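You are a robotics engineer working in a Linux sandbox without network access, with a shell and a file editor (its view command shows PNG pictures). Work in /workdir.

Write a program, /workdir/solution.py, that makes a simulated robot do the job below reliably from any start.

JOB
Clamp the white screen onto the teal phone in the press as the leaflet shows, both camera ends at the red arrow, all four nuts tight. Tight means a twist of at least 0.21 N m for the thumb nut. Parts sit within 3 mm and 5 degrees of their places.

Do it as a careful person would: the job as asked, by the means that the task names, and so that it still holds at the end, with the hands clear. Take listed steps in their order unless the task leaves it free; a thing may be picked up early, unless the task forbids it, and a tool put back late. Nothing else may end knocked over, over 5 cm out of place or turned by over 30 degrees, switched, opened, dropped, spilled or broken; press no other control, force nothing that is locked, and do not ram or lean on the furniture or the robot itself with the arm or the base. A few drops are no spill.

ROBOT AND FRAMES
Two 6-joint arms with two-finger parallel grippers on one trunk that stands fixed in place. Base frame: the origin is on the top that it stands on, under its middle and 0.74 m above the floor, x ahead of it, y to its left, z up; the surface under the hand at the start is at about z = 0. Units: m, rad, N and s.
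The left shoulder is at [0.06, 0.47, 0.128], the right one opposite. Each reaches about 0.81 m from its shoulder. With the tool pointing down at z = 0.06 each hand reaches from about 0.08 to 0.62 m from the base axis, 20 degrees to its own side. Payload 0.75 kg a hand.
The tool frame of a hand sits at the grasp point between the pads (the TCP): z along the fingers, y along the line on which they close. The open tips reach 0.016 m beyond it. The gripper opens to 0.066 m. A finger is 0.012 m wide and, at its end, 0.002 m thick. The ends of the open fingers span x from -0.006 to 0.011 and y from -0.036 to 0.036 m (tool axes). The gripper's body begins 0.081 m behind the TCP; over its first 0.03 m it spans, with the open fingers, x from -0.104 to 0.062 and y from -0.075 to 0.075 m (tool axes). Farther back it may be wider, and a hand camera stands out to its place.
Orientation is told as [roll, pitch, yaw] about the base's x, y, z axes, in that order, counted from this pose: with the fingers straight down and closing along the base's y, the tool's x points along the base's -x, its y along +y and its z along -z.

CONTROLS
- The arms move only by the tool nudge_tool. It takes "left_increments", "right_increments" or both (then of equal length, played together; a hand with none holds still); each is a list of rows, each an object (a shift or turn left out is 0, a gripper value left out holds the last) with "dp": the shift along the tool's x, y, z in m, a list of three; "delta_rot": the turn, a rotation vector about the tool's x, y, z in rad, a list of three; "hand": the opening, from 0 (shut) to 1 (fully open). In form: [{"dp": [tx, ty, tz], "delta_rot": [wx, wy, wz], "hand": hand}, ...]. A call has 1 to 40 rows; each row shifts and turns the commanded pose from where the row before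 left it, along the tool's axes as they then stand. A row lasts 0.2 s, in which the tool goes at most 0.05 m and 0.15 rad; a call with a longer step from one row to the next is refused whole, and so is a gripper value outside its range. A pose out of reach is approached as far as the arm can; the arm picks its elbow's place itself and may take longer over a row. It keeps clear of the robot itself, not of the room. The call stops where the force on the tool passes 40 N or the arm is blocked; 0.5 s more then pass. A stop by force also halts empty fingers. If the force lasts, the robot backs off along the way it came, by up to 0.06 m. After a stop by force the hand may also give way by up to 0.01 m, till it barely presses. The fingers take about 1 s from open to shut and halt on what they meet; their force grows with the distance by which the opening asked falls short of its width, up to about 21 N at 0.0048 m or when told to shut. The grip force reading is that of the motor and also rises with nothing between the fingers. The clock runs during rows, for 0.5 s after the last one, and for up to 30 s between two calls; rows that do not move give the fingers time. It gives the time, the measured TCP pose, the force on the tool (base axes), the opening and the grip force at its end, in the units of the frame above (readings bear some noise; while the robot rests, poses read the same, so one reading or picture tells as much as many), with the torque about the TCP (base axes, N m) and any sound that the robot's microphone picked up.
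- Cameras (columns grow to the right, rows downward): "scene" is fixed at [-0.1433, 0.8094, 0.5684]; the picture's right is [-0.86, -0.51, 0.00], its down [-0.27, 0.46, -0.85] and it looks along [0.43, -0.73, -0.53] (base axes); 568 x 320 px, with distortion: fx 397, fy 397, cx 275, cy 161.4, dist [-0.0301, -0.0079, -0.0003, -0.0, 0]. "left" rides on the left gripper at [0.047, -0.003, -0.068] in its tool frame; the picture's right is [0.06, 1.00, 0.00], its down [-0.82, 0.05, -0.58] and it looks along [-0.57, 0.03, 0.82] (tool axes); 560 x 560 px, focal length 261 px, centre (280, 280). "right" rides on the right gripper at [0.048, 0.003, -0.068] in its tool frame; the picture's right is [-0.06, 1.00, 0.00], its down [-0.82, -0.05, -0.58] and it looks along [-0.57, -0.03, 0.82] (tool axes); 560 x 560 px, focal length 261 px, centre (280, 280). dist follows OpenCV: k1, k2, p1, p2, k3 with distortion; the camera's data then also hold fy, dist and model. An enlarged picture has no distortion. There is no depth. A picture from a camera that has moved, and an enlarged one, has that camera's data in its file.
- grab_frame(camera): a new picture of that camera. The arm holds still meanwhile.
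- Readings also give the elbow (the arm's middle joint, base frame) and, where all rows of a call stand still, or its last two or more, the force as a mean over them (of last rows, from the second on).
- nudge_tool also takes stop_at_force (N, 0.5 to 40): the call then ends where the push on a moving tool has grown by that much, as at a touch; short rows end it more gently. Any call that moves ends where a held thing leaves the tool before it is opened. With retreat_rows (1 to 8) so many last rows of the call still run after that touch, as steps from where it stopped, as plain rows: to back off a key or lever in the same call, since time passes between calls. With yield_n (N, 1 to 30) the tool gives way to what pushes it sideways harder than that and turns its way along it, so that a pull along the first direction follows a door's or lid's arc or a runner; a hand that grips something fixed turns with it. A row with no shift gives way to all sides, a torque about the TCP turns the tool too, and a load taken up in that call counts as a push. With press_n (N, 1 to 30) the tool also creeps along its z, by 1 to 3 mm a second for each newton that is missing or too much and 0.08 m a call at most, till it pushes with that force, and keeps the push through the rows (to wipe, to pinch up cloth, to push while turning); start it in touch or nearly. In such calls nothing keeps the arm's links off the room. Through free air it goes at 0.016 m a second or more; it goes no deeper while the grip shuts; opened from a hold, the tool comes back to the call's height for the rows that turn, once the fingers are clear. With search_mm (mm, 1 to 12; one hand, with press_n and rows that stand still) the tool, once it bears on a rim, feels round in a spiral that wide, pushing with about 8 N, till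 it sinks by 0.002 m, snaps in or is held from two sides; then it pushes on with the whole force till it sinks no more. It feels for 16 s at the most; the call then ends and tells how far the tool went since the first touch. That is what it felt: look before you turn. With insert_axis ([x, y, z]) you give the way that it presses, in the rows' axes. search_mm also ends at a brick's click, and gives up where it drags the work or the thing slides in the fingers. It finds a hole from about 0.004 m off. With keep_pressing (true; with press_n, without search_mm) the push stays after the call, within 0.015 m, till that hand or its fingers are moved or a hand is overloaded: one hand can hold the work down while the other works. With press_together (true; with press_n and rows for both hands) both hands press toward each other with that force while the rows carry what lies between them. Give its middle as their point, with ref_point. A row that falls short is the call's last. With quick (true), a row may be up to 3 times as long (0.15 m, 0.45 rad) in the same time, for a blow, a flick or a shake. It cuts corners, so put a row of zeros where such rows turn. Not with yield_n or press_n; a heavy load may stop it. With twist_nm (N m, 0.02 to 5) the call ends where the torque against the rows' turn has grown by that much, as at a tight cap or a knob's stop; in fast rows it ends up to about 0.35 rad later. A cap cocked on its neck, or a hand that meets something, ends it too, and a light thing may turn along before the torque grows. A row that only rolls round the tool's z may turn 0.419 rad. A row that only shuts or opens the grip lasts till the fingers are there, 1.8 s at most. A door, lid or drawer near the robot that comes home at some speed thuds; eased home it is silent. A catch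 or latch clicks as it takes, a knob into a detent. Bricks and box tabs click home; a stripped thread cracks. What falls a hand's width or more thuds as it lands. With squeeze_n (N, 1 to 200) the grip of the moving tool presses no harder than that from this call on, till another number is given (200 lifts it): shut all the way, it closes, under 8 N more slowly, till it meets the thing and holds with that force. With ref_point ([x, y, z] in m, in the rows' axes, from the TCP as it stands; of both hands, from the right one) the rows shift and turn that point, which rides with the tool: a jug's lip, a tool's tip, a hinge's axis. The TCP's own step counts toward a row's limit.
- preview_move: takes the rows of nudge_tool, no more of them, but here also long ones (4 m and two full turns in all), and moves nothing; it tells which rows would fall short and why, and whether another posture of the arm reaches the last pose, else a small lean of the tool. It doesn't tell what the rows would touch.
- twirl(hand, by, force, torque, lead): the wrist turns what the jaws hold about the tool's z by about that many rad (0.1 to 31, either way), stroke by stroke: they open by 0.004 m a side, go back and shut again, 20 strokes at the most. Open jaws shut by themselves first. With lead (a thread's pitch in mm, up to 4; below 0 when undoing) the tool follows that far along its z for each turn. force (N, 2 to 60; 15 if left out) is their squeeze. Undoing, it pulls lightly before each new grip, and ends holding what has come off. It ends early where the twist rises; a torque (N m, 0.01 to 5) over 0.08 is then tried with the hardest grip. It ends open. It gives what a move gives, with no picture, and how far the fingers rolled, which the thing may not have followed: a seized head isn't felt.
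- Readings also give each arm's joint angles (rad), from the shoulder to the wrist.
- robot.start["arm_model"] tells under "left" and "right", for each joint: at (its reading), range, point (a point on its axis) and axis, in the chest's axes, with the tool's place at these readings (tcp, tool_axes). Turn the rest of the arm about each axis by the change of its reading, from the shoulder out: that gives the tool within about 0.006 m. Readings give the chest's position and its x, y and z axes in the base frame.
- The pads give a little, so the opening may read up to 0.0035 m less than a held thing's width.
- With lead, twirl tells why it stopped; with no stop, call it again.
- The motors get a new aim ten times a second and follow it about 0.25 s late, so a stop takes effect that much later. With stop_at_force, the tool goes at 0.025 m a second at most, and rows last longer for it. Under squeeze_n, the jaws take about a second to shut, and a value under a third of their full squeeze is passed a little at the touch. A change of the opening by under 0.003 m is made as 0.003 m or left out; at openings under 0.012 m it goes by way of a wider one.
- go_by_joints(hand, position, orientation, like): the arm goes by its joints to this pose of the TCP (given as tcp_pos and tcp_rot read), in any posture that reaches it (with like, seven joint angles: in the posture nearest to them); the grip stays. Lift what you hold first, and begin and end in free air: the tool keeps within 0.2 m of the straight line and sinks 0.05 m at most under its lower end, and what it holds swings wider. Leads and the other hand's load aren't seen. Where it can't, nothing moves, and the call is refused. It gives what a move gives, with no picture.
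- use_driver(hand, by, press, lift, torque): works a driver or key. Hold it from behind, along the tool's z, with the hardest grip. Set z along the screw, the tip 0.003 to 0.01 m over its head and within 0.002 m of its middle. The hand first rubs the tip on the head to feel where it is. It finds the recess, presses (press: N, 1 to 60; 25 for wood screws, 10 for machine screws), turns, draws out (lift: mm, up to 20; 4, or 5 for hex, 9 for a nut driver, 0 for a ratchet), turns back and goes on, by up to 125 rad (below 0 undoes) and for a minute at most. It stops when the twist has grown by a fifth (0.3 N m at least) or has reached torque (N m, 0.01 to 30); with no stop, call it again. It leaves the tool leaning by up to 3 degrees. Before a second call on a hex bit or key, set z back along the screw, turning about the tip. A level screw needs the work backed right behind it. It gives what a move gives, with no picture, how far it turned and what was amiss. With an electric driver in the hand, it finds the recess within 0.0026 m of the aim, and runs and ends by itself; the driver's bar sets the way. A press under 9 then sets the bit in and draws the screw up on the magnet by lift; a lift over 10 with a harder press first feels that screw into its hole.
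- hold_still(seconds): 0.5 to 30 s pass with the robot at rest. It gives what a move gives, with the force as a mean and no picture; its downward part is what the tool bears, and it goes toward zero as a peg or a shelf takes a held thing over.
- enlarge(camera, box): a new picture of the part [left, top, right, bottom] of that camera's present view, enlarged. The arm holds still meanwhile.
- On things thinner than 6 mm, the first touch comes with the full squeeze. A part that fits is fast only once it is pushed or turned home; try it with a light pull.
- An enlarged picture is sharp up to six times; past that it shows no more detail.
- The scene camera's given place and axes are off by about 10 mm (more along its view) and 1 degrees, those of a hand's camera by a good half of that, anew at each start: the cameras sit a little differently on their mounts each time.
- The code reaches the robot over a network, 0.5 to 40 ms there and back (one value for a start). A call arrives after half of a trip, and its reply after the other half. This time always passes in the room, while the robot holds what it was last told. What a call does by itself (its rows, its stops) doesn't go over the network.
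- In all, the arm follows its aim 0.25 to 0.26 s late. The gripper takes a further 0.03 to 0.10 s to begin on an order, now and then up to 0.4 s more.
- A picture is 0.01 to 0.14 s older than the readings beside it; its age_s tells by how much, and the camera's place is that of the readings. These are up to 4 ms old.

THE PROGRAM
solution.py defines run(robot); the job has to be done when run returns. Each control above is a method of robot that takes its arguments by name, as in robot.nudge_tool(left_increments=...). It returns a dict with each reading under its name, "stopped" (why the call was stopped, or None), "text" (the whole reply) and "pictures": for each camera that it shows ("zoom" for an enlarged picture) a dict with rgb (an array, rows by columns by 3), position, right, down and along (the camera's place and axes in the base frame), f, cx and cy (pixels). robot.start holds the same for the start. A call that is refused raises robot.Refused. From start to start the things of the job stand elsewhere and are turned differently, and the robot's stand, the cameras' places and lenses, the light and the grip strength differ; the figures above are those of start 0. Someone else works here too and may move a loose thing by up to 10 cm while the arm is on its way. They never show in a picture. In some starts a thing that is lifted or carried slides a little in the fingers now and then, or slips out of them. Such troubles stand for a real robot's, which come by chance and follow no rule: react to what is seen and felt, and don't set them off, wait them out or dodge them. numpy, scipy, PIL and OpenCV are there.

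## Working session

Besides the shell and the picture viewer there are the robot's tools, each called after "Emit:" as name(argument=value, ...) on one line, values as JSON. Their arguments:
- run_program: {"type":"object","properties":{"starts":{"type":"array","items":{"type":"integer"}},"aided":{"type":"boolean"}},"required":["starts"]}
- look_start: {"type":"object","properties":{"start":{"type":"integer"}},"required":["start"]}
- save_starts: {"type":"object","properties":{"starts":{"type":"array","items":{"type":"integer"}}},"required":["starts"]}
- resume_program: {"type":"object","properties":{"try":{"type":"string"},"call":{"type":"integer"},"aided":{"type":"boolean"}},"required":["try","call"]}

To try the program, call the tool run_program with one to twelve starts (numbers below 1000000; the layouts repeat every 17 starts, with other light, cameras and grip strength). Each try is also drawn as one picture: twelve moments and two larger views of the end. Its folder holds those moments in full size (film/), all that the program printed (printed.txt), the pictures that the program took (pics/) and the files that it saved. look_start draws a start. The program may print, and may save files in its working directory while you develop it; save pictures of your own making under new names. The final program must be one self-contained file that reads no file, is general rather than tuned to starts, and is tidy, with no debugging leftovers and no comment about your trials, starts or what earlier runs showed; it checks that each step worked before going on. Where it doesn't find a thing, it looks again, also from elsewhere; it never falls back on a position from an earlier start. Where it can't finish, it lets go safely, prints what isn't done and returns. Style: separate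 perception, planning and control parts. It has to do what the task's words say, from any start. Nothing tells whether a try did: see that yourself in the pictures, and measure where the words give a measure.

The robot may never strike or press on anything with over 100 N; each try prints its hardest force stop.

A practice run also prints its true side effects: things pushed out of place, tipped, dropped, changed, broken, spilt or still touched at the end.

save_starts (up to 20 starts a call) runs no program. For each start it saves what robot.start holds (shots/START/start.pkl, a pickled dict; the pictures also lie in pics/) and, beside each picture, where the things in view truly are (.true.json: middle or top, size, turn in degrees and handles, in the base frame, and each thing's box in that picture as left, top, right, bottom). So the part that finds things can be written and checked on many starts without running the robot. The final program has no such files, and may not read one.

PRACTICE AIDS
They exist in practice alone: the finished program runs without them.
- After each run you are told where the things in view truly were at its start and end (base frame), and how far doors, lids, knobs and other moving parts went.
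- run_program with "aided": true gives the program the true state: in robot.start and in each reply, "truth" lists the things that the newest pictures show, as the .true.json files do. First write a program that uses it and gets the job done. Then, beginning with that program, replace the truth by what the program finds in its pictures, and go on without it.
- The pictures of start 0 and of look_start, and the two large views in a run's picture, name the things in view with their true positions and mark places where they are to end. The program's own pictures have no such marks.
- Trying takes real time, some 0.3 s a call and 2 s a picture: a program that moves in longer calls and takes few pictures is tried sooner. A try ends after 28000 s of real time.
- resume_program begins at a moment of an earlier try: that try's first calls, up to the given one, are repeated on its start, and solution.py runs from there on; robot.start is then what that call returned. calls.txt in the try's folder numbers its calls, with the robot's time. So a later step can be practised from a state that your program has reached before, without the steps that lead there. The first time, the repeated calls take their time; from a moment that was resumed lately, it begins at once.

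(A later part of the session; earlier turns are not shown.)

```bash
cd /workdir && cat src/d_world.py; cat src/a_geometry.py
```

```text
@dataclass(eq=False)
class Part:
    """A thing of the job: loose at `place`, fitted at `seat` in the press's frame, or in the
    fingers at `hold` in the tool's frame."""
    kind: Kind
    place: np.ndarray
    seat: np.ndarray = None
    hold: np.ndarray = None


class World:
    """What the robot believes about the press and the parts, kept up from pictures."""

    def __init__(self, calibration):
        self.calibration = calibration
        self.table_colours = {}
        self.fixtures = [(STAND, np.eye(4))]
        self.parts = []
        self.has_press = False

    def prepare(self, view):
        return view.prepare(self.table_colours[view.side], self.calibration.mount(view.side))

    def carried(self):
        return next((part for part in self.parts if part.hold is not None), None)

    def loose(self, kind):
        return [part for part in self.parts
                if part.seat is None and part.hold is None and part.kind is kind]

    def fitted(self, kind=None):
        return [part for part in self.parts if part.seat is not None and kind in (None, part.kind)]

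    def free_seats(self, kind):
        return [seat for seat in seats_of(kind)
                if all(norm((part.seat - seat)[:2, 3]) > 20 for part in self.fitted(kind))]

    def place_of(self, part):
        return part.place if part.seat is None else self.calibration.press() @ part.seat

    def things(self, without=()):
        """The kind and pose of everything that stands on the table."""
        things = self.fixtures + [(part.kind, self.place_of(part)) for part in self.parts
                                  if part.hold is None and part not in without]
        if self.has_press and BASE not in without:
            things.append((BASE, self.calibration.press()))
        return things

    def matcher(self, view, shape, without=()):
        """A matcher that knows what is in the way."""
        into, part = inv(self.calibration.camera(view)), self.carried()
        screens = [(kind.shape, into @ place) for kind, place in self.things(without)]
        if part:
            screens.append((part.kind.shape, inv(self.calibration.mount(view.side)) @ part.hold))
        return Matcher(view, shape, screens)

    def candidates(self, views, kind, height, without=()):
        """Guesses at a kind over several views, best first, clear of what is known to be there."""
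        things = [(other.shape, inv(place)) for other, place in self.things(without)]
        found = []
        for view in views:
            camera = self.calibration.camera(view)

            def allowed(points):
                return ~np.any([shape.hides(transform(into, camera[:3, 3]),
                                            transform(into, points), 2.0)
                                for shape, into in things], axis=0)
            found += [(score - norm(place[:3, 3] - camera[:3, 3]) / 2000, place, view)
                      for score, place in guesses(view, camera, kind, height, allowed)]
        return [entry[1:] for entry in sorted(found, key=lambda entry: -entry[0])]

    def learn_mount(self, view):
        """Learns where a camera sits on its hand from how it sees the fingers."""
        def predict(state):
            return inv(self.calibration.mount(view.side, state))
        view.prepare(self.table_colours[view.side])
        expected, covariance, _ = self.calibration.expect(view.side, predict)
        sighting = Matcher(view, fingers_shape(view.gap)).locate(expected, covariance)
        if sighting is not None and sighting.good():
            self.calibration.learn(predict, sighting, spread(0.1, 0.1, 0.002, 0.002))

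    def _press_from(self, view):
        return lambda state: inv(self.calibration.camera(view, state)) @ self.calibration.press(state)

    def sight_press(self, view):
        """The press's pose as this view has it, or None; the calibration learns from it."""
        predict = self._press_from(view)
        expected, covariance, jitter = self.calibration.expect(view.side, predict)
        shape = CLOSED_PRESS if self.fitted(PLATE) else BASE.shape
        sighting = self.matcher(view, shape, [BASE]).locate(expected, 2 * covariance)
        if sighting is None or not sighting.good(0.1, 0.6):
            return None
        self.calibration.learn(predict, sighting, jitter)
        return self.calibration.camera(view) @ sighting.place

    def find_press(self, views):
        """Looks for the bare press anywhere in these views."""
        for place, view in self.candidates(views, BASE, 0)[:8]:
            camera = self.calibration.camera(view)
            _, covariance, _ = self.calibration.expect(
                view.side, lambda state: inv(self.calibration.camera(view, state)) @ place)
            matcher = self.matcher(view, BASE.shape)
            sighting = best_of(matcher.locate(inv(camera) @ place @ level_pose(0, 0, 0, turn),
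                                              0.3 * covariance + spread(6, 3, 0.01, 0.06))
                               for turn in (0, np.pi))
            if sighting and sighting.good(0.4, 0.6):
                self.calibration.loosen_press(100, 0.5, camera @ sighting.place)
                predict = self._press_from(view)
                self.calibration.learn(predict, sighting,
                                       self.calibration.expect(view.side, predict)[2])
                self.has_press = True
                return True
        return False

    def find_arrow(self, views):
        """Turns the press's frame so that -x is the end where these views show the red arrow."""
        votes = 0.0
        for view, end in itertools.product(views, (1, -1)):
            place = inv(self.calibration.camera(view)) @ self.calibration.press()
            spots = np.c_[ARROW * end, np.full(len(ARROW), BASE_TOP)]
            votes += end * view.look_up(0, place[None], spots, [2 + RED])[0].mean()
        if votes < 0:
            self.calibration.loosen_press(0, 0, self.calibration.press() @ level_pose(0, 0, 0, np.pi))
        return abs(votes) > 1.5

    def find_leaflet(self, views):
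        """Looks for the leaflet's board, which faces the robot and has to be kept clear of."""
        self.fixtures = self.fixtures[:1]
        shape = LEAFLET.shape
        poses = np.array([level_pose(x, y, 0, yaw) for x in range(400, 760, 10)
                          for y in range(-280, 290, 16) for yaw in np.arange(-0.6, 0.61, 0.06)])
        intos = [inv(self.calibration.camera(view)) for view in views]
        scores = sum(view.look_up(2, into @ poses, shape.patches, [2 + shape.colours])[0].mean(1)
                     for view, into in zip(views, intos))
        place, best = poses[scores.argmax()], 0.0
        for view in views:
            sighting = self.sight(view, LEAFLET, [place], spread(9, 3, 0.015, 0.04))
            if sighting and sighting.seen * sighting.support > best:
                best = sighting.seen * sighting.support
                self.fixtures[1:] = [(LEAFLET, levelled(sighting.place, 0))]

    def sight(self, view, kind, places, covariance, without=()):
        """The best sighting of a thing near any of these poses, in the base frame, or None."""
        matcher, camera = self.matcher(view, kind.shape, without), self.calibration.camera(view)
        sighting = best_of(matcher.locate(inv(camera) @ place, covariance) for place in places)
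        if sighting is None or not sighting.good(support=0.42):
            return None
        sighting.place = camera @ sighting.place
        return sighting

    def sight_loose(self, view, part):
        """Refines where a loose part lies; False if it is not there."""
        kind = part.kind
        sighting = self.sight(view, kind, lookalikes(kind, part.place),
                              spread(2, 1.5, 0.012, kind.spin(2)), [part])
        if sighting:
            part.place = settled(nearest_turn(kind, sighting.place, part.place))
        return sighting is not None

    def sight_held(self, view):
        """Measures how the carried part sits in the fingers; False if it is not to be seen."""
        part, mount = self.carried(), self.calibration.mount(view.side)
        kind, matcher = part.kind, Matcher(view, part.kind.shape)
        sighting = None
        for covariance in (spread(1.5, 1.5, 0.025, kind.spin(2)), spread(4, 5, 0.12, kind.spin(4))):
            sighting = best_of([sighting, matcher.locate(inv(mount) @ part.hold, covariance)])
            if sighting and sighting.support > 0.85:
                break
        if sighting is None or sighting.seen < 0.2 or sighting.support < 0.5:
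            return False
        part.hold = mount @ sighting.place
        return True

    def sight_stud(self, view, seat):
        """The press's pose, shifted to agree with how this view shows the stud under a seat."""
        camera, press = self.calibration.camera(view), self.calibration.press()
        stud = press @ level_pose(*seat[:2, 3])
        sighting = self.matcher(view, STUD_END, [BASE]).locate(inv(camera) @ stud,
                                                              spread(1.2, 0.4, 0.001, 0.001))
        if sighting is None or not sighting.good(0.3, 0.6):
            return None
        top = (0, 0, STUD_TOP)
        return shifted(press, transform(camera @ sighting.place, top) - transform(stud, top))

    def sight_nut(self, view, nut):
        """The pose of a nut on its stud, or None; its height and turn go into its seat."""
        camera, place = self.calibration.camera(view), self.place_of(nut)
        matcher = Matcher(view, NUT.shape)
        sighting = best_of(matcher.locate(inv(camera) @ place @ level_pose(0, 0, -0.5, turn),
                                          spread(1.8, 1.2, 0.012, 0.09)) for turn in (0, 0.17, 0.35))
        if sighting is None or sighting.seen < 0.3 or sighting.support < 0.5:
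            return None
        place = levelled(camera @ sighting.place)
        nut.seat = level_pose(*nut.seat[:2, 3], place[2, 3], yaw_of(inv(self.calibration.press()) @ place))
        return place

    def in_plain_sight(self, view, part):
        into = inv(self.calibration.camera(view))
        return (norm((into @ part.place)[:3, 3]) < 330 and
                self.matcher(view, part.kind.shape, [part]).visible(into @ part.place)[2] > 0.9)

    def scan(self, views, kind):
        """Brings the loose things of a kind up to date from these views."""
        known, found = self.loose(kind), []
        for place, view in self.candidates(views, kind, kind.rest, known)[:30]:
            eye = self.calibration.camera(view)[:3, 3]
            sight_line = place[:3, 3] - eye
            if any(norm(np.cross(other[:3, 3] - eye, sight_line)) / norm(sight_line)
                   < kind.radius + 0.02 * norm(sight_line) for other in found):
                continue
            sighting = self.sight(view, kind, lookalikes(kind, place),
                                  spread(3, 2, 0.012, kind.spin(6, 0.25)), known)
            if sighting and sighting.seen > 0.5:
                place = levelled(sighting.place, kind.rest)
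                if not any(overlaps(kind, other, place) for other in found):
                    found.append(place)
                if kind not in SMALL:
                    break
        for part in known:
            same = [k for k, place in enumerate(found) if overlaps(kind, part.place, place)]
            plain = [view for view in views if self.in_plain_sight(view, part)]
            if same:
                part.place = nearest_turn(kind, found.pop(same[0]), part.place)
            elif found and kind not in SMALL or plain and not self.sight_loose(plain[0], part):
                self.parts.remove(part)
        self.parts += [Part(kind, place) for place in found]


def overlaps(kind, place, other):
    return norm((place - other)[:2, 3]) < min(kind.radius + 6, 40)


def settled(place):
    """A pose made level, unless it clearly leans."""
    return levelled(place) if tilt_of(place) < 0.05 else place


def lookalikes(kind, place):
    """A pose, and those turns of it that differ only in detail."""
    count = {BLOCK: 4, PHONE: 2, SCREEN: 2}.get(kind, 1)
    return [place @ level_pose(0, 0, 0, k * TURN / count) for k in range(count)]


def nearest_turn(kind, place, like):
    """Of the poses in which a thing looks as at `place`, the one turned most like `like`."""
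    turn = wrap(yaw_of(inv(place) @ like))
    return place @ level_pose(0, 0, 0, turn - wrap(turn, kind.period) if kind.period else turn)
"""Loads the screen press as its leaflet shows and tightens the four thumb nuts.

The file has five parts: geometry, the things of the job, perception, planning and control,
followed by the job itself. Lengths are in millimetres and angles in radians; a pose is a
4 x 4 matrix, and a twist is a shift followed by a rotation vector.
"""
import itertools
from contextlib import suppress
from dataclasses import dataclass

import cv2
import numpy as np
from scipy.spatial import ConvexHull
from scipy.spatial.transform import Rotation

inv = np.linalg.inv
norm = np.linalg.norm


class Trouble(Exception):
    """A step did not work out."""


# ======================================================================================
# Geometry
# ======================================================================================

def rot_y(angle):
    c, s = np.cos(angle), np.sin(angle)
    return np.array([[c, 0, s], [0, 1, 0], [-s, 0, c]])


def rot_z(angle):
    c, s = np.cos(angle), np.sin(angle)
    return np.array([[c, -s, 0], [s, c, 0], [0, 0, 1]])


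def pose(position=(0, 0, 0), rotation=None):
    result = np.eye(4)
    result[:3, 3] = position
    if rotation is not None:
        result[:3, :3] = rotation
    return result


def level_pose(x, y, z=0.0, yaw=0.0):
    return pose((x, y, z), rot_z(yaw))


def from_twist(twist):
    return pose(twist[:3], cv2.Rodrigues(np.asarray(twist[3:], float))[0])


def to_twist(matrix):
    return np.r_[matrix[:3, 3], Rotation.from_matrix(matrix[:3, :3]).as_rotvec()]


def transform(matrix, points):
    return np.asarray(points) @ matrix[:3, :3].T + matrix[:3, 3]


def shifted(matrix, offset):
    return pose(matrix[:3, 3] + offset, matrix[:3, :3])


def raised(matrix, height):
    return shifted(matrix, (0, 0, height))


def yaw_of(matrix):
    return np.arctan2(matrix[1, 0], matrix[0, 0])


def tilt_of(matrix):
    return np.arccos(np.clip(matrix[2, 2], -1, 1))


def levelled(matrix, height=None):
    x, y, z = matrix[:3, 3]
    return level_pose(x, y, z if height is None else height, yaw_of(matrix))


def wrap(angle, period=2 * np.pi):
    return (angle + period / 2) % period - period / 2


def circle(radius, count, centre=(0, 0)):
    angles = np.arange(count) * 2 * np.pi / count
    return np.c_[np.cos(angles), np.sin(angles)] * radius + centre


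def rectangle(x0, x1, y0, y1):
    return np.array([[x1, y1], [x0, y1], [x0, y0], [x1, y0]], float)


def rounded_rectangle(half_x, half_y, radius):
    return np.array([[sx * (half_x - radius) + radius * np.cos(a),
                      sy * (half_y - radius) + radius * np.sin(a)]
                     for k, (sx, sy) in enumerate(CORNERS)
                     for a in np.linspace(k, k + 1, 4) * np.pi / 2])


CORNERS = ((1, 1), (-1, 1), (-1, -1), (1, -1))
FINGERS_DOWN = np.diag([-1.0, 1.0, -1.0])


def tool_axes(yaw, tilt=0.0):
    """The tool pointing down and facing `yaw`, with its tips swung ahead by `tilt`."""
    return rot_z(yaw) @ rot_y(-tilt) @ FINGERS_DOWN


class Linkage:
    """The nominal kinematics of one arm, with the elbow up and the wrist unflipped."""

    UPPER_ARM, ELBOW_BEND, FOREARM, HAND = 305.85, 0.19595, 300.0, 199.7
    LOW = np.array([-3.054, -1.815, 0.035, -3.054, -1.83, -3.054])
    HIGH = np.array([3.054, 1.22, 3.1, 3.054, 2.199, 3.054])

    def __init__(self, shoulder):
        self.shoulder = np.asarray(shoulder, float)

    def points(self, q):
        """The elbow, the wrist centre and the tool's pose."""
        waist = rot_z(q[0])
        forearm = waist @ rot_y(q[1] + q[2])
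        tool = forearm @ rot_z(q[3]) @ rot_y(q[4]) @ rot_z(q[5])
        elbow = self.shoulder + self.UPPER_ARM * (waist @ rot_y(q[1] + self.ELBOW_BEND))[:, 2]
        wrist = elbow + self.FOREARM * forearm[:, 2]
        return elbow, wrist, pose(wrist + self.HAND * tool[:, 2], tool)

    def forward(self, q):
        return self.points(q)[2]

    def inverse(self, tool):
        """The joint angles for a tool pose, or None when it is out of reach."""
        wrist = tool[:3, 3] - self.HAND * tool[:3, 2] - self.shoulder
        a, b = self.UPPER_ARM, self.FOREARM
        cosine = (wrist @ wrist - a * a - b * b) / (2 * a * b)
        if abs(cosine) > 1:
            return None
        bend = np.arccos(cosine)
        waist = np.arctan2(wrist[1], wrist[0])
        lean = (np.arctan2(np.hypot(*wrist[:2]), wrist[2])
                - np.arctan2(b * np.sin(bend), a + b * np.cos(bend)))
        rest = (rot_z(waist) @ rot_y(lean + bend)).T @ tool[:3, :3]
        return np.array([waist, lean - self.ELBOW_BEND, bend + self.ELBOW_BEND,
                         np.arctan2(rest[1, 2], rest[0, 2]), tilt_of(rest),
                         np.arctan2(rest[2, 1], -rest[2, 0])])

    def gravity_torques(self, q):
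        """What the arm's weight puts on the shoulder, elbow and two wrist joints, in N m."""
        elbow, wrist, tool = self.points(q)
        centres = np.array([0.3 * self.shoulder + 0.7 * elbow, 0.45 * elbow + 0.55 * wrist,
                            wrist + 90 * tool[:3, 2]])
        weights = np.outer([0.008, 0.008, 0.009], [0, 0, -1])
        forearm = rot_z(q[0]) @ rot_y(q[1] + q[2])
        joints = ((self.shoulder, forearm[:, 1], 0), (elbow, forearm[:, 1], 1),
                  (wrist, forearm[:, 2], 2), (wrist, (forearm @ rot_z(q[3]))[:, 1], 2))
        return np.array([np.cross(centres[k:] - point, weights[k:]).sum(0) @ axis
                         for point, axis, k in joints])
```

```bash
cd /workdir && cat src/b_things.py
```

```text
# ======================================================================================
# The things of the job: what they look like and where they belong
# ======================================================================================

OTHER, TABLE, LIGHT, SLATE, BLACK, BLUE, CYAN, TEAL, RED, YELLOW, HIDDEN = range(11)

BASE_TOP, STUD_TOP, STUD_RADIUS = 17.5, 56.0, 3.95
STUD = np.array([86.1, 46.05])
POCKET, POCKET_DEPTH = np.array([58.35, 25.35]), 5.6
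BLOCK_HEIGHT, SLEEVE_HEIGHT, NUT_HEIGHT, PLATE_THICKNESS = 24.0, 21.0, 15.0, 10.0
PLATE_SEAT, NUT_SEAT, PITCH, REST_HEIGHT = 39.0, 49.0, 1.25, 11.0
ARROW = np.array([(-83, -6), (-83, -2), (-83, 2), (-83, 6), (-87, -3.5), (-87, 0), (-87, 3.5),
                  (-91, 0)])
SHOULDERS = {"left": (60, 470, 128), "right": (60, -470, 128)}


class Shape:
    """A rigid thing as edges, patches of colour and convex solids, in its own frame.

    A `plain` thing is too dark to show any edges but those of its silhouette.
    """

    def __init__(self, plain=False):
        self.plain = plain
        self.edges = np.zeros((0, 6))
        self.patches = np.zeros((0, 3))
        self.colours = np.zeros(0, int)
        self.rods = []
        self.solids = []
        self.corners = np.zeros((0, 3))

    def line(self, start, end, count, margin=0.1):
        start, way = np.array(start, float), np.subtract(end, start)
        points = start + np.outer(np.linspace(margin, 1 - margin, count), way)
        self.edges = np.r_[self.edges, np.c_[points, np.tile(way / norm(way), (count, 1))]]

    def loop(self, outline, z, count, margin=0.15):
        for start, end in zip(outline, np.roll(outline, 1, 0)):
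            self.line((*start, z), (*end, z), count, margin)

    def border(self, x0, x1, y0, y1, z, radius, counts):
        """The straight stretches of a rectangle with rounded corners."""
        for y in (y0, y1):
            self.line((x0 + radius, y, z), (x1 - radius, y, z), counts[0], 0.02)
        for x in (x0, x1):
            self.line((x, y0 + radius, z), (x, y1 - radius, z), counts[1], 0.02)

    def ring(self, radius, z, count, centre=(0, 0)):
        unit = circle(1, count)
        self.edges = np.r_[self.edges, np.c_[unit * radius + centre, np.full(count, z),
                                             -unit[:, 1], unit[:, 0], np.zeros(count)]]

    def rod(self, radius, z0, z1, count, centre=(0, 0)):
        """An upright cylinder, whose two outlines depend on where it is seen from."""
        self.rods.append((np.array(centre, float), radius, np.linspace(z0, z1, count)))

    def paint(self, colour, places, z):
        places = np.reshape(places, (-1, 2))
        self.patches = np.r_[self.patches, np.c_[places, np.full(len(places), z)]]
        self.colours = np.r_[self.colours, np.full(len(places), colour)]

    def solid(self, corners):
        planes = ConvexHull(corners).equations
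        self.solids.append(planes[np.unique(planes.round(5), axis=0, return_index=True)[1]])
        self.corners = np.r_[self.corners, corners]

    def prism(self, outline, z0, z1):
        self.solid([(*point, z) for point in outline for z in (z0, z1)])

    def edges_from(self, eye):
        if self.plain:
            rays = self.edges[:, :3] - eye
            aside = np.cross(rays, self.edges[:, 3:])
            aside *= 0.05 / norm(aside, axis=1, keepdims=True)
            one, other = (self.hides(eye, eye + 2 * (rays + way), 0) for way in (aside, -aside))
            return self.edges[one != other]
        rows = [self.edges]
        for centre, radius, heights in self.rods:
            way = eye[:2] - centre
            half = np.arccos(radius / max(norm(way), radius))
            for angle in np.arctan2(way[1], way[0]) + np.array([half, -half]):
                x, y = centre + radius * np.array([np.cos(angle), np.sin(angle)])
                rows.append([(x, y, z, 0, 0, 1) for z in heights])
        return np.vstack(rows)

    def hides(self, eye, points, margin):
        """Which points the solids, grown by `margin`, hide from the eye."""
        hidden = np.zeros(len(points), bool)
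        for planes in self.solids:
            near = planes[:, :3] @ eye + planes[:, 3] - margin
            far = points @ planes[:, :3].T + planes[:, 3] - margin
            cut = near / np.where(abs(near - far) < 1e-9, 1e-9, near - far)
            enter = np.where((near > 0) & (far <= 0), cut, 0).max(1)
            leave = np.where((near <= 0) & (far > 0), cut, 1).min(1)
            hidden |= (enter < leave) & ~((near > 0) & (far > 0)).any(1)
        return hidden

    def distance(self, points):
        """A lower bound on each point's distance from the solids, negative inside."""
        return np.min([(points @ planes[:, :3].T + planes[:, 3]).max(1)
                       for planes in self.solids], axis=0)


def grid(xs, ys):
    return np.array(list(itertools.product(xs, ys)), float)


def stud_shape():
    shape = Shape()
    shape.ring(3.0, STUD_TOP, 20)
    shape.rod(STUD_RADIUS, STUD_TOP - 8, STUD_TOP - 1.5, 8)
    shape.prism(circle(STUD_RADIUS, 12), BASE_TOP, STUD_TOP - 1)
    return shape


def base_shape():
    shape = Shape()
    shape.border(-102, 102, -64, 64, BASE_TOP, 7, (36, 22))
    half = 12.35
    inner, outer = POCKET - half, POCKET + half
    for corner in CORNERS:
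        pocket = rectangle(-half, half, -half, half) + POCKET * corner
        shape.loop(pocket, BASE_TOP, 6)
        shape.loop(pocket, BASE_TOP - POCKET_DEPTH, 4, 0.2)
        shape.rod(STUD_RADIUS, BASE_TOP + 5, STUD_TOP - 4, 6, STUD * corner)
        shape.ring(3.0, STUD_TOP, 8, STUD * corner)
        shape.prism(circle(STUD_RADIUS, 8, STUD * corner), BASE_TOP, STUD_TOP - 1)
    shape.loop([(-98.7, 0), (-79.85, 13.65), (-79.85, -13.65)], BASE_TOP, 7)
    shape.prism(rounded_rectangle(102, 64, 7), 0, BASE_TOP - POCKET_DEPTH)
    for strip in ((-102, 102, outer[1], 64), (-102, 102, -64, -outer[1]),
                  (-102, 102, -inner[1], inner[1]), (-102, -outer[0], -64, 64),
                  (outer[0], 102, -64, 64), (-inner[0], inner[0], -64, 64)):
        shape.prism(rectangle(*strip), 0, BASE_TOP)
    shape.paint(SLATE, grid(np.linspace(-68, 68, 7), (-59, -43, 0, 43, 59)), BASE_TOP)
    shape.paint(SLATE, grid((-96, -78, 78, 96), (-28, 28)), BASE_TOP)
    shape.paint(SLATE, grid((80, 88, 96), (-6, 6)), BASE_TOP)
    shape.paint(RED, ARROW, BASE_TOP)
    return shape


def block_shape():
    shape = Shape()
    half, wall, lip, foot = 12.0, 3.95, 6.35, 0.7
    top, floor, bevel = BLOCK_HEIGHT, 5.55, BLOCK_HEIGHT - 2.4
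    shape.loop([(half, half), (-half, half), (-half, lip), (lip, lip), (lip, -half),
                (half, -half)], top, 6)
    for z in (bevel, floor):
        shape.line((-half, wall, z), (wall, wall, z), 6)
        shape.line((wall, -half, z), (wall, wall, z), 6)
    shape.line((-half, -half, floor), (wall, -half, floor), 6)
    shape.line((-half, -half, floor), (-half, wall, floor), 6)
    for x, y, z0, z1 in ((half, half, foot, top), (-half, half, foot, top),
                         (half, -half, foot, top), (-half, wall, floor, bevel),
                         (wall, -half, floor, bevel)):
        shape.line((x, y, z0), (x, y, z1), 6, 0.15)
    shape.line((-half, -half, foot), (-half, -half, floor), 2, 0.3)
    shape.loop(rectangle(-half, half, -half, half), foot, 7)
    shape.prism(rectangle(-half, half, -half, half), 0, floor)
    profile = ((half, 0), (half, top), (lip, top), (wall, bevel), (wall, 0))
    shape.solid([(u, side, z) for u, z in profile for side in (-half, half)])
    shape.solid([(side, u, z) for u, z in profile for side in (-half, half)])
    shape.paint(BLUE, [(9, t) for t in (-9, -3, 3, 9)] + [(t, 9) for t in (-9, -3, 3)], top)
    shape.paint(BLUE, grid((-9, -4, 1), (-9, -4, 1)), floor)
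    for z in (4, 12, 20):
        shape.paint(BLUE, [(half, -8), (half, 8), (-8, half), (8, half), (-half, 8),
                           (8, -half)], z)
    return shape


def sleeve_shape():
    shape = Shape()
    for z in (0, SLEEVE_HEIGHT):
        shape.ring(8.95, z, 30)
        shape.ring(4.5, z, 18)
        shape.paint(LIGHT, circle(6.7, 10), z)
        shape.paint(BLACK, circle(0.8, 3), z)
    shape.rod(8.95, 2, SLEEVE_HEIGHT - 2, 9)
    shape.prism(circle(8.95, 30), 0, SLEEVE_HEIGHT)
    return shape


def nut_shape():
    shape = Shape()
    for z in (4.93, NUT_HEIGHT):
        shape.loop(circle(14, 12), z, 4, 0.2)
    shape.ring(4.29, NUT_HEIGHT, 18)
    shape.prism(circle(14, 12), 4.93, NUT_HEIGHT)
    shape.prism(circle(7, 12), 0, 4.93)
    shape.paint(YELLOW, np.r_[circle(11.5, 12), circle(7, 6)], NUT_HEIGHT)
    return shape


def plate_shape():
    shape = Shape()
    top = PLATE_THICKNESS
    shape.border(-100, 100, -60, 60, top - 0.7, 3, (36, 22))
    for corner in CORNERS:
        shape.ring(4.9, top, 12, STUD * corner)
    shape.prism(rectangle(-100, 100, -60, 60), 0, top - 0.7)
    shape.prism(rectangle(-28, 28, -10, 10), top, 40)
    shape.prism(circle(14, 8), top, top + 4)
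    shape.paint(LIGHT, grid(np.linspace(-70, 70, 6), (-54, -34, 34, 54)), top)
    shape.paint(LIGHT, grid((-94, -74, -54, 54, 74, 94), (-22, 0, 22)), top)
    shape.paint(BLACK, grid(np.linspace(-18, 18, 6), (-2, 2)), 40)
    return shape


def closed_press_shape():
    """What is to be seen of the press once its plate is on."""
    shape = Shape()
    top = PLATE_SEAT + PLATE_THICKNESS
    shape.border(-100, 100, -60, 60, top - 0.7, 3, (30, 18))
    shape.border(-102, 102, -64, 64, BASE_TOP, 7, (30, 18))
    shape.prism(rectangle(-100, 100, -60, 60), PLATE_SEAT, top - 0.7)
    shape.prism(rounded_rectangle(102, 64, 7), 0, BASE_TOP)
    for corner in CORNERS:
        shape.ring(3.0, STUD_TOP, 10, STUD * corner)
        shape.rod(STUD_RADIUS, top + 1, STUD_TOP - 2, 4, STUD * corner)
    shape.paint(LIGHT, grid(np.linspace(-60, 60, 6), (-54, -34, 34, 54)), top)
    return shape


def flat_shape(thickness, colour=None):
    shape = Shape()
    shape.border(-62, 62, -29, 29, thickness, 7.3, (24, 14))
    shape.border(-62, 62, -29, 29, 0, 7.3, (12, 7))
    shape.prism(rounded_rectangle(62, 29, 7.3), 0, thickness)
    if colour is not None:
        shape.paint(colour, grid(np.linspace(-57, 57, 9), (-25, -9, 9, 25)), thickness)
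    return shape


def phone_shape():
    top = 6.5
    shape = flat_shape(top)
    shape.border(-23.5, 44.7, -22.6, 11.5, top, 3, (14, 8))
    shape.line((-52.3, -20, top), (-52.3, 20, top), 8)
    shape.line((-28, 22.7, top), (44, 22.7, top), 12)
    shape.paint(BLACK, grid(np.linspace(-19, 40, 6), (-18, -6, 7)), top)
    shape.paint(TEAL, grid((-44, -37, -30), (-17, -6, 6, 17)), top)
    shape.paint(YELLOW, grid((53,), (-11, -6, 0, 5, 10)), top)
    return shape


def bezel_shape():
    top = 2.0
    shape = Shape(plain=True)
    for z in (0, top):
        shape.border(-62, 62, -29, 29, z, 7.3, (20, 12))
        shape.border(-59, 59, -26, 26, z, 5, (20, 12))
    for strip in ((-58, 58, 26, 29), (-58, 58, -29, -26), (59, 62, -25, 25),
                  (-62, -59, -25, 25)):
        shape.prism(rectangle(*strip), 0, top)
    shape.paint(BLACK, grid(np.linspace(-52, 52, 10), (-27.5, 27.5)), top)
    shape.paint(BLACK, grid((-60.5, 60.5), np.linspace(-19, 19, 6)), top)
    return shape


def screen_shape():
    top = 3.0
    shape = flat_shape(top)
    shape.border(-48, 52, -26, 26, top, 2, (18, 12))
    shape.paint(BLACK, grid(np.linspace(-26, 46, 4), (-16, 16)), top)
    shape.paint(LIGHT, grid((57,), np.linspace(-20, 20, 7)), top)
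    shape.paint(LIGHT, grid((-50.5, -59), (-20, -10, 10, 20)), top)
    shape.paint(RED, grid((-44, -38), (15, 22)), top)
    return shape


def leaflet_shape():
    """An A3 board that leans back, with its origin in the middle of its lower edge."""
    def face(across, up):
        return np.array([up * np.sin(0.475), 210 - across, up * np.cos(0.475)])
    shape = Shape()
    for across in (0, 420):
        shape.line(face(across, 0), face(across, 298), 24, 0.03)
    for up in (0, 298):
        shape.line(face(0, up), face(420, up), 36, 0.03)
    margin = np.r_[grid(range(10, 420, 25), (10,)), grid((8, 412), range(30, 290, 40))]
    for colour, spots in ((LIGHT, margin), (RED, grid((248, 260, 272), (224, 230))),
                          (YELLOW, grid((246, 258, 270), (143, 150))),
                          (YELLOW, grid((348, 360, 372), (127, 133)))):
        for spot in spots:
            shape.paint(colour, face(*spot)[:2], face(*spot)[2])
    shape.paint(TABLE, grid((-12,), range(-200, 201, 25)), 0)
    shape.solid([face(across, up) + (depth, 0, 0) for across, up in grid((0, 420), (0, 298))
                 for depth in (0, 5)] + [(170, 210, 0), (170, -210, 0)])
    return shape


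def stand_shape():
    """The robot's own post and the feet of its arms."""
    shape = Shape()
    shape.prism(circle(55, 12), 0, 700)
    for shoulder in SHOULDERS.values():
        for radius, height in ((108, 22), (78, 100), (62, 170)):
            shape.prism(circle(radius, 12, shoulder[:2]), 0, height)
    return shape


FINGER_TIP, PAD_CENTRE = 16.13, 2.3


def finger_corners(gap, side):
    """The corners of one finger's hull in the tool frame, from the tip backward."""
    sections = ((0, -2.54, 7.13, 0, 2.25), (38, -16.3, 14.8, 3.85, 18.7),
                (75, -30, 32, 7.6, 28))
    return np.array([(x, side * (gap / 2 + y), FINGER_TIP - back)
                     for back, x0, x1, y0, y1 in sections for x in (x0, x1) for y in (y0, y1)])


def fingers_shape(gap):
    """The outlines that the two fingers show to their hand's camera."""
    shape = Shape()
    for side in (1, -1):
        mirror, shift = np.array([1, side, 1]), np.array([0, gap / 2, FINGER_TIP])
        back, front, outer = shift + [[-2.54, 0.02, 0], [7.13, 0.08, 0], [7.13, 2.245, 0]]
        for start, end, count in ((back, back + 52 * np.array([-0.363, 0.101, -1]), 20),
                                  (back, front, 8),
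                                  (outer, outer + 37 * np.array([0.202, 0.434, -1]), 16)):
            shape.line(start * mirror, end * mirror, count)
        for depth in (2, 6, 10, 14):
            shape.paint(BLACK, [(x, side * (gap / 2 + 0.1 * depth)) for x in (0, 5)],
                        FINGER_TIP - depth)
    return shape


@dataclass(eq=False)
class Kind:
    """One sort of thing.

    `period` is the turn after which it looks the same (0 for a round thing), `anchor` a point
    on its top with the colour seen there, and `rest` the height of what it lies on at first.
    """
    name: str
    shape: Shape
    period: float = 0.0
    anchor: tuple = None
    rest: float = 0.0

    def __post_init__(self):
        corners = self.shape.corners
        self.radius = norm(corners[:, :2], axis=1).max()
        self.height = corners[:, 2].max()
        self.middle = np.array([0, 0, self.height / 2])
        step = np.clip(self.radius / 8, 5, 12)
        span = np.arange(-self.radius - 12, self.radius + 12, step)
        spots = np.c_[grid(span, span), np.ones(len(span) ** 2)]
        spots = spots[abs(self.shape.distance(spots + self.middle * (self.radius < 30)) - 10) < 4]
        self.surroundings = spots[::1 + len(spots) // 40]
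        self.outline = np.r_[corners, self.shape.edges[::2, :3]]

    def spin(self, shift, most=0.12):
        """The turn about its own axis that moves its rim by `shift`, if that can be seen."""
        return min(most, shift / self.radius) if self.period else 0.0


TURN = 2 * np.pi
STAND = Kind("robot's stand", stand_shape())
LEAFLET = Kind("leaflet", leaflet_shape())
BASE = Kind("press base", base_shape(), TURN, ((0, 0, BASE_TOP), SLATE))
BLOCK = Kind("corner block", block_shape(), TURN, ((0, 0, 12), BLUE))
PAD = Kind("silicone pad", flat_shape(4.0, RED), TURN / 2, ((0, 0, 4), RED), REST_HEIGHT)
PHONE = Kind("phone", phone_shape(), TURN, ((-37, 0, 6.5), TEAL), REST_HEIGHT)
BEZEL = Kind("bezel", bezel_shape(), TURN / 2, ((0, 27.5, 2), BLACK), REST_HEIGHT)
SCREEN = Kind("screen", screen_shape(), TURN, ((-41, 18, 3), RED), REST_HEIGHT)
CUSHION = Kind("cushion", flat_shape(6.0, YELLOW), TURN / 2, ((0, 0, 6), YELLOW), REST_HEIGHT)
SLEEVE = Kind("sleeve", sleeve_shape(), 0.0, ((6.7, 0, SLEEVE_HEIGHT), LIGHT))
PLATE = Kind("pressure plate", plate_shape(), TURN / 2, ((0, 0, 40), BLACK))
NUT = Kind("thumb nut", nut_shape(), TURN / 12, ((9, 0, NUT_HEIGHT), YELLOW))
CLOSED_PRESS, STUD_END = closed_press_shape(), stud_shape()
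FLATS = (PAD, PHONE, BEZEL, SCREEN, CUSHION)
SMALL = (BLOCK, NUT, SLEEVE)


def seats_of(kind):
    """Where the things of a kind belong, in the press's frame, whose arrow points along -x."""
    if kind is BLOCK:
        return [level_pose(*POCKET * corner, BASE_TOP - POCKET_DEPTH, k * TURN / 4)
                for k, corner in enumerate(CORNERS)]
    if kind in FLATS:
        return [level_pose(0, 0, BASE_TOP + sum(flat.height for flat in FLATS[:FLATS.index(kind)]))]
    if kind is PLATE:
        return [level_pose(0, 0, PLATE_SEAT)]
    height = BASE_TOP if kind is SLEEVE else NUT_SEAT
    return [level_pose(*STUD * corner, height) for corner in CORNERS]
```

```bash
cd /workdir && cat src/c_perception.py
```

```text
# ======================================================================================
# Perception
# ======================================================================================

def log_colours(rgb):
    """Redness, blueness and brightness, which a camera's cast and gain only shift."""
    logs = np.log(cv2.GaussianBlur(rgb.astype(np.float32), (0, 0), 0.7) + 8)
    return np.dstack([logs[..., 0] - logs[..., 1], logs[..., 2] - logs[..., 1], logs[..., 1]])


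def label_colours(relative):
    """Names each pixel's colour, given relative to that of the table."""
    red, blue, bright = np.moveaxis(relative, -1, 0)
    rules = ((RED, (red > 0.5) & (blue > -0.4)),
             (YELLOW, (blue < -0.3) | ((blue < -0.15) & (bright > 0.25))),
             (BLUE, (blue > 0.52) & (blue > 0.25 - 0.4 * red)),
             (SLATE, (abs(red + 0.2) < 0.11) & (abs(blue - 0.3) < 0.085) & (abs(bright + 0.65) < 0.5)),
             (BLACK, (bright < -0.8) & (red > -0.85)),
             (CYAN, red < -1.45),
             (TEAL, (red < -0.6) & (blue < 0.45)),
             (TABLE, (abs(red) < 0.07) & (abs(blue + 0.02) < 0.075) & (bright > -0.8)),
             (LIGHT, (abs(red + 0.05) < 0.1) & (abs(blue - 0.14) < 0.1) & (bright > -0.75)))
    return np.select([rule for _, rule in rules], [label for label, _ in rules], OTHER).astype("u1")


class View:
    """One picture of a hand camera, with the joint angles and finger gap it was taken at."""

    def __init__(self, picture, side, q, gap):
        self.rgb, self.side, self.q, self.gap = picture["rgb"], side, q, gap
        self.focal = picture["f"]
        self.centre = np.array([picture["cx"], picture["cy"]]) - 0.5
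        self.size = np.array(self.rgb.shape[1::-1])
        self.image = self.labels = self.blocked = None
        self.levels = []

    def prepare(self, table_colour, mount=None):
        """Works out colours and edges; given the camera's mount, the fingers are blanked."""
        relative = log_colours(self.rgb) - table_colour
        self.labels = label_colours(relative)
        fingers = np.zeros(self.labels.shape, np.uint8)
        if mount is not None:
            for side in (1, -1):
                corners = transform(inv(mount), finger_corners(self.gap, side))
                corners[:, 2] = corners[:, 2].clip(8)
                cv2.fillConvexPoly(fingers, cv2.convexHull(self.project(corners).astype("i4")), 1)
            reach = 2 * int(self.focal / 60) + 1
            fingers = cv2.dilate(fingers, np.ones((reach, reach))) & (relative[..., 2] < -0.8)
            fingers &= self.labels == BLACK
            fingers = cv2.dilate(cv2.morphologyEx(fingers, cv2.MORPH_OPEN, np.ones((3, 3))),
                                 np.ones((7, 7)))
        self.blocked = fingers > 0
        self.labels[self.blocked] = HIDDEN
        self.image = cv2.GaussianBlur(16 * np.sqrt(self.rgb.astype(np.float32) + 4), (0, 0), 0.7)
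        gx, gy = (cv2.Sobel(self.image, -1, *order, scale=1 / 8) for order in ((1, 0), (0, 1)))
        gain = ~self.blocked / ((gx * gx + gy * gy).sum(2) + 20)
        layers = [(gx * gx - gy * gy).sum(2) * gain, (2 * gx * gy).sum(2) * gain]
        layers += [np.where(self.blocked, 0.35, self.labels == label) for label in range(HIDDEN)]
        stack = np.dstack(layers).astype(np.float32)
        self.levels = []
        for _ in range(6):
            level = cv2.copyMakeBorder(cv2.GaussianBlur(stack, (0, 0), 0.8), 1, 1, 1, 1,
                                       cv2.BORDER_CONSTANT)
            level[[0, -1], :, 2:] = level[:, [0, -1], 2:] = 0.3
            self.levels.append(level.astype(np.float16))
            stack = cv2.pyrDown(stack)
            stack[..., :2] *= 1.7
        return self

    def project(self, points):
        return points[..., :2] / np.maximum(points[..., 2:], 1) * self.focal + self.centre

    def rays(self, pixels):
        return np.c_[(pixels - self.centre) / self.focal, np.ones(len(pixels))]

    def shows(self, points):
        """Which points, in the camera's frame, lie in the picture and clear of the fingers."""
        pixels = self.project(points)
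        inside = (points[:, 2] > 10) & ((pixels > 3) & (pixels < self.size - 4)).all(1)
        x, y = pixels[inside].round().astype(int).T
        inside[inside] = ~self.blocked[y, x]
        return inside

    def look_up(self, level, poses, points, layers):
        """Each layer's values where the points land under each of many poses."""
        stack, values = self.levels[level], []
        for some in np.array_split(poses, 1 + len(poses) // 3000):
            pixels = self.project(points @ some[:, :3, :3].transpose(0, 2, 1) + some[:, None, :3, 3])
            x, y = ((pixels[..., k] / 2 ** level + 1.5).clip(0, stack.shape[1 - k] - 1).astype(int)
                    for k in (0, 1))
            values.append([stack[y, x, layer] for layer in layers])
        return np.concatenate(values, axis=1, dtype=np.float32)

    def normals(self, place, edges):
        """The pixels of edge points and the unit normals of the edges there."""
        points = transform(place, edges[:, :3])
        pixels = self.project(points)
        along = self.project(points + 0.1 * edges[:, 3:] @ place[:3, :3].T) - pixels
        along /= norm(along, axis=1, keepdims=True) + 1e-9
        return pixels, np.c_[-along[:, 1], along[:, 0]]

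    def nearest_edges(self, pixels, normals, reach):
        """How far along each normal the likeliest edge lies, and whether there is one."""
        steps = np.arange(-reach - 2, reach + 3)
        along = np.c_[normals[:, 1], -normals[:, 0]]
        profile = 0
        for offset in (-1.5, -0.5, 0.5, 1.5):
            spots = ((pixels + offset * along)[:, None] + steps[:, None] * normals[:, None])
            profile += cv2.remap(self.image, spots.astype(np.float32), None, cv2.INTER_LINEAR,
                                 borderMode=cv2.BORDER_REPLICATE)
        slope = norm(profile[:, 2:] - profile[:, :-2], axis=2) / 14
        before, middle, after = slope[:, :-2], slope[:, 1:-1], slope[:, 2:]
        weight = ((middle >= before) & (middle > after) & (middle > 1.6)) * np.sqrt(
            middle.clip(0, 12)) * np.exp(-(steps[2:-2] / (0.8 * reach + 0.5)) ** 2)
        best = np.arange(len(pixels)), weight.argmax(1)
        bend = np.minimum(before[best] - 2 * middle[best] + after[best], -1e-6)
        offsets = best[1] - reach + (0.5 * (before[best] - after[best]) / bend).clip(-1, 1)
        return offsets, weight[best] > 0


@dataclass
class Sighting:
    """A thing's pose in a camera's frame, and how well the picture bears it out."""
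    place: np.ndarray
    information: np.ndarray
    support: float
    colour: float
    seen: float
    merit: float

    def good(self, seen=0.2, support=0.5):
        return self.support > support and self.colour > 0.55 and self.seen >= seen


class Matcher:
    """Finds a shape in a view near an expected pose: first by sampling, then by its edges.

    `screens` lists the shapes that may hide it, each with its pose in the camera's frame.
    """

    def __init__(self, view, shape, screens=()):
        self.view, self.shape = view, shape
        self.screens = [(screen, inv(place)) for screen, place in screens]
        self.random = np.random.default_rng(0)

    def visible(self, place):
        """The edge points and patches in sight, and their share of those facing the camera."""
        eye = inv(place)[:3, 3]
        edges = self.shape.edges_from(eye)
        points = np.r_[edges[:, :3], self.shape.patches]
        facing = ~self.shape.hides(eye, points, -0.1)
        points = transform(place, points)
        shown = facing & self.view.shows(points)
        nearer = points * (1 - 2.5 / norm(points, axis=1, keepdims=True))
        for screen, into in self.screens:
            shown[shown] = ~screen.hides(into[:3, 3], transform(into, nearer[shown]), 1.0)
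        count = len(edges)
        return edges[shown[:count]], shown[count:], shown[:count].sum() / facing[:count].sum()

    def jacobian(self, place, points, normals):
        """How far points move along the normals, in pixels, with a twist of the shape."""
        seen = transform(place, points)
        slope = np.c_[normals, -(normals * seen[:, :2]).sum(1) / seen[:, 2]]
        slope = slope * self.view.focal / seen[:, 2:] @ place[:3, :3]
        return np.c_[slope, np.cross(points, slope)]

    def sample(self, place, root, edges, patches):
        """Anneals a crowd of poses over ever sharper maps; returns a few distinct leaders."""
        view = self.view
        edges = edges[::1 + len(edges) // 130]
        pixels, normals = view.normals(place, edges)
        motion = self.jacobian(place, edges[:, :3], normals) @ root
        _, strength, axes = np.linalg.svd(motion / np.sqrt(len(edges)), full_matrices=False)
        strength = np.maximum(strength, 1e-6)
        root = root @ axes.T
        double = np.c_[normals[:, 0] ** 2 - normals[:, 1] ** 2, 2 * normals.prod(1)]
        coarsest = np.log2(max(1.0, min(strength[0] / 2, norm(np.ptp(pixels, axis=0)) / 24)))
        first = min(int(round(coarsest)), len(view.levels) - 1)
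        crowd = np.r_[np.zeros((1, 6)), 1.2 * self.random.standard_normal((2500, 6))]
        for level in (first, *range(first, -1, -1)):
            twists = crowd @ root.T
            poses = np.tile(np.eye(4), (len(crowd), 1, 1))
            poses[:, :3, :3] = Rotation.from_rotvec(twists[:, 3:]).as_matrix()
            poses[:, :3, 3] = twists[:, :3]
            poses = place @ poses
            cosine, sine = view.look_up(level, poses, edges[:, :3], (0, 1))
            score = (cosine * double[:, 0] + sine * double[:, 1]).mean(1)
            if patches.any():
                score += 0.5 * view.look_up(level, poses, self.shape.patches[patches],
                                            [2 + self.shape.colours[patches]])[0].mean(1)
            order = np.argsort(0.004 * (crowd ** 2).sum(1) - score)
            leaders = []
            while len(order) and len(leaders) < 30:
                leaders.append(order[0])
                apart = norm((crowd[order] - crowd[order[0]]) * strength, axis=1)
                order = order[apart > 0.8 * 2 ** level]
            spread = np.minimum(0.6 * 2 ** level / strength, 0.6)
            best = poses[leaders]
            crowd = np.repeat(crowd[leaders], 40, axis=0)
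            jitter = spread * self.random.standard_normal(crowd.shape)
            jitter[::40] = 0
            crowd += jitter
        return best[[k for k in (0, 1, 4, 12) if k < len(best)]]

    def refine(self, place, expected, prior):
        """Pulls the shape's edges onto the picture's, with `prior` holding it to `expected`."""
        view = self.view
        for reach in (4, 3, 2, 2):
            if reach != 3:
                edges, patches, seen = self.visible(place)
            if len(edges) < 12:
                return None
            points = edges[:, :3]
            pixels, normals = view.normals(place, edges)
            offsets, found = view.nearest_edges(pixels, normals, reach)
            targets = pixels + offsets[:, None] * normals
            for _ in range(3):
                misses = ((targets - view.project(transform(place, points))) * normals).sum(1)
                weights = found / (1 + (misses / (0.4 + 0.15 * reach)) ** 2) ** 2
                weights *= 16 * min(1.0, 30 / len(edges))
                jacobian = self.jacobian(place, points, normals)
                information = jacobian.T @ (jacobian * weights[:, None])
                strayed = to_twist(inv(expected) @ place)
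                place = place @ from_twist(np.linalg.solve(
                    information + prior, jacobian.T @ (weights * misses) - prior @ strayed))
        support = np.mean(found & (abs(misses) < 0.7 + view.focal / 2500))
        colour = 1.0
        if patches.sum() > 3:
            x, y = view.project(transform(place, self.shape.patches[patches])).round().T
            shown = view.labels[y.clip(0, view.size[1] - 1).astype(int),
                                x.clip(0, view.size[0] - 1).astype(int)]
            colour = np.mean(shown == self.shape.colours[patches])
        merit = (support + 0.5 * colour) * seen ** 0.15 - 0.004 * strayed @ prior @ strayed
        return Sighting(place, information, support, colour, seen, merit)

    def locate(self, expected, covariance):
        """The best sighting, given the covariance of the twist from the expected pose."""
        edges, patches, _ = self.visible(expected)
        if len(edges) < 12:
            return None
        covariance = covariance + 1e-9 * np.eye(6)
        starts = self.sample(expected, np.linalg.cholesky(covariance), edges, patches)
        return best_of(self.refine(start, expected, inv(covariance)) for start in starts)


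def best_of(sightings):
    return max((s for s in sightings if s is not None), key=lambda s: s.merit, default=None)


def spread(shift, lift, tilt, yaw):
    """The covariance of a twist with these standard deviations."""
    return np.diag(np.square([shift, shift, lift, tilt, tilt, yaw]))


def adjoint(matrix):
    """Carries twists from the frame that `matrix` places into the frame it is placed in."""
    rotation = matrix[:3, :3]
    return np.block([[rotation, np.cross(matrix[:3, 3], rotation.T).T],
                     [np.zeros((3, 3)), rotation]])


def on_plane(camera, rays, height):
    """Where a camera's rays meet a level plane; those that miss it land far away."""
    ways = rays @ camera[:3, :3].T
    return camera[:3, 3] + ways * (height - camera[2, 3]) / np.minimum(ways[:, 2:], -1e-3)


def in_workspace(points):
    return (abs(points[..., 0] - 300) < 420) & (abs(points[..., 1]) < 660)


def table_colour_of(views, cameras):
    """The table's colour as one camera renders it."""
    samples = []
    for view, camera in zip(views, cameras):
        pixels = grid(range(4, view.size[0], 8), range(4, view.size[1], 8))
        ground = on_plane(camera, view.rays(pixels), 0)
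        x, y = pixels[(abs(ground[:, 0] - 250) < 230) & (abs(ground[:, 1]) < 500)].astype(int).T
        colours = log_colours(view.rgb)[y, x]
        samples.append(colours[(colours[:, 2] > np.log(80)) & (abs(colours[:, 0] - 0.05) < 0.2)
                               & (abs(colours[:, 1] + 0.2) < 0.22)])
    return np.median(np.vstack(samples), axis=0)


def guesses(view, camera, kind, height, allowed):
    """Level poses at which a view's colours suggest a thing of this kind, with their scores.

    `allowed` tells for an array of points whether the thing's anchor may be there.
    """
    (anchor, colour), shape = kind.anchor, kind.shape
    step, reach = np.clip(kind.radius / 18, 2.0, 8), 480 if kind in SMALL else 620
    spots = on_plane(camera, view.rays(np.argwhere(view.labels == colour)[:, ::-1]),
                     height + anchor[2])
    spots = spots[in_workspace(spots) & (norm(spots - camera[:3, 3], axis=1) < reach)]
    spots = np.unique((spots / step).round(), axis=0) * step
    spots = spots[allowed(spots), :2]
    if not len(spots):
        return []
    count = int(np.clip(kind.period * kind.radius / 6, 1, 90))
    turns = np.array([level_pose(0, 0, height, kind.period * k / count) for k in range(count)])
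    poses = np.repeat(turns[None], len(spots), axis=0)
    poses[..., :2, 3] = spots[:, None] - turns[:, :2, :3] @ anchor
    poses = poses.reshape(-1, 4, 4)
    upper = ~shape.hides(np.array([0, 0, 1e4]), shape.patches, -0.1)
    level = 0 if kind in SMALL else 1
    scores = view.look_up(level, inv(camera) @ poses, shape.patches[upper],
                          [2 + shape.colours[upper]])[0].mean(1)
    poses, scores = poses[scores > 0.15], scores[scores > 0.15]
    table, mat = view.look_up(level, inv(camera) @ poses, kind.surroundings, (2 + TABLE, 2 + CYAN))
    scores = np.sqrt(scores) * (0.25 + 0.75 * (table + mat).mean(1))
    order = np.argsort(-scores)
    order = order[scores[order] > (0.6 if kind in SMALL else 0.3)]
    found = []
    while len(order) and len(found) < 6:
        found.append((scores[order[0]], poses[order[0]]))
        order = order[norm(poses[order, :2, 3] - poses[order[0], :2, 3], axis=1)
                      > min(kind.radius + 6, 40)]
    return found


class Calibration:
    """A Kalman filter over where the hands and cameras truly are, and over the press's place.

    Each arm has offsets on its joints, a give under its own weight, a twist of its stand and a
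    twist of its camera's mount.
    """

    ARM_SPREAD = np.r_[0.03, 0.02, 0.02, 0.06, 0.06, 0.06, 0.002, 0.003, 0.015, 0.015,
                       5, 5, 4, 0.008, 0.008, 0.01, 4.5, 4.5, 6.5, 0.012, 0.012, 0.012]
    JITTER = spread(0.3, 0.3, 0.0016, 0.0012)

    def __init__(self, linkages, mounts):
        self.linkages, self.mounts = linkages, mounts
        size = len(self.ARM_SPREAD)
        self.slots = {side: slice(3 + k * size, 3 + (k + 1) * size) for k, side in enumerate(mounts)}
        self.state = np.zeros(3 + 2 * size)
        self.covariance = np.diag(np.r_[0, 0, 0, self.ARM_SPREAD, self.ARM_SPREAD] ** 2)

    def _errors(self, side, q, state):
        values = (self.state if state is None else state)[self.slots[side]]
        linkage = self.linkages[side]
        offsets = values[:6] + np.r_[0, values[6:10] * linkage.gravity_torques(q), 0]
        return offsets, pose(linkage.shoulder) @ from_twist(values[10:16]) @ pose(-linkage.shoulder)

    def tool(self, side, q, state=None):
        offsets, stand = self._errors(side, q, state)
        return stand @ self.linkages[side].forward(q + offsets)

    def joints(self, side, tool):
        """The joint readings at which the tool truly has this pose, or None."""
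        _, stand = self._errors(side, np.zeros(6), None)
        q = self.linkages[side].inverse(inv(stand) @ tool)
        return None if q is None else q - self._errors(side, q, None)[0]

    def mount(self, side, state=None):
        values = (self.state if state is None else state)[self.slots[side]]
        return self.mounts[side] @ from_twist(values[16:])

    def camera(self, view, state=None):
        return self.tool(view.side, view.q, state) @ self.mount(view.side, state)

    def press(self, state=None):
        x, y, yaw = (self.state if state is None else state)[:3]
        return level_pose(x, y, 0, yaw)

    def loosen_press(self, shift, yaw, place=None):
        """Allows for the press having moved, to about `place` if that is given."""
        if place is not None:
            self.state[:3] = (*place[:2, 3], yaw_of(place))
        self.covariance[:3, :3] += np.diag(np.square([shift, shift, yaw]))

    def _linearise(self, predict, state):
        expected = predict(state)
        steps = 1e-5 * np.eye(len(state))
        back = inv(expected)
        return expected, np.array([to_twist(back @ predict(state + s)) for s in steps]).T / 1e-5

    def expect(self, side, predict):
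        """A predicted pose in the camera's frame, its covariance, and the part due to jitter."""
        expected, jacobian = self._linearise(predict, self.state)
        carry = adjoint(inv(self.mount(side) @ expected))
        jitter = carry @ self.JITTER @ carry.T
        return expected, jacobian @ self.covariance @ jacobian.T + jitter, jitter

    def learn(self, predict, sighting, jitter):
        noise = inv(sighting.information + 1e-4 * np.eye(6)) + jitter
        state = self.state
        for _ in range(3):
            expected, jacobian = self._linearise(predict, state)
            surprise = to_twist(inv(expected) @ sighting.place) + jacobian @ (state - self.state)
            gain = self.covariance @ jacobian.T @ inv(jacobian @ self.covariance @ jacobian.T + noise)
            state = self.state + gain @ surprise
        keep = np.eye(len(state)) - gain @ jacobian
        self.state = state
        self.covariance = keep @ self.covariance @ keep.T + gain @ noise @ gain.T
```

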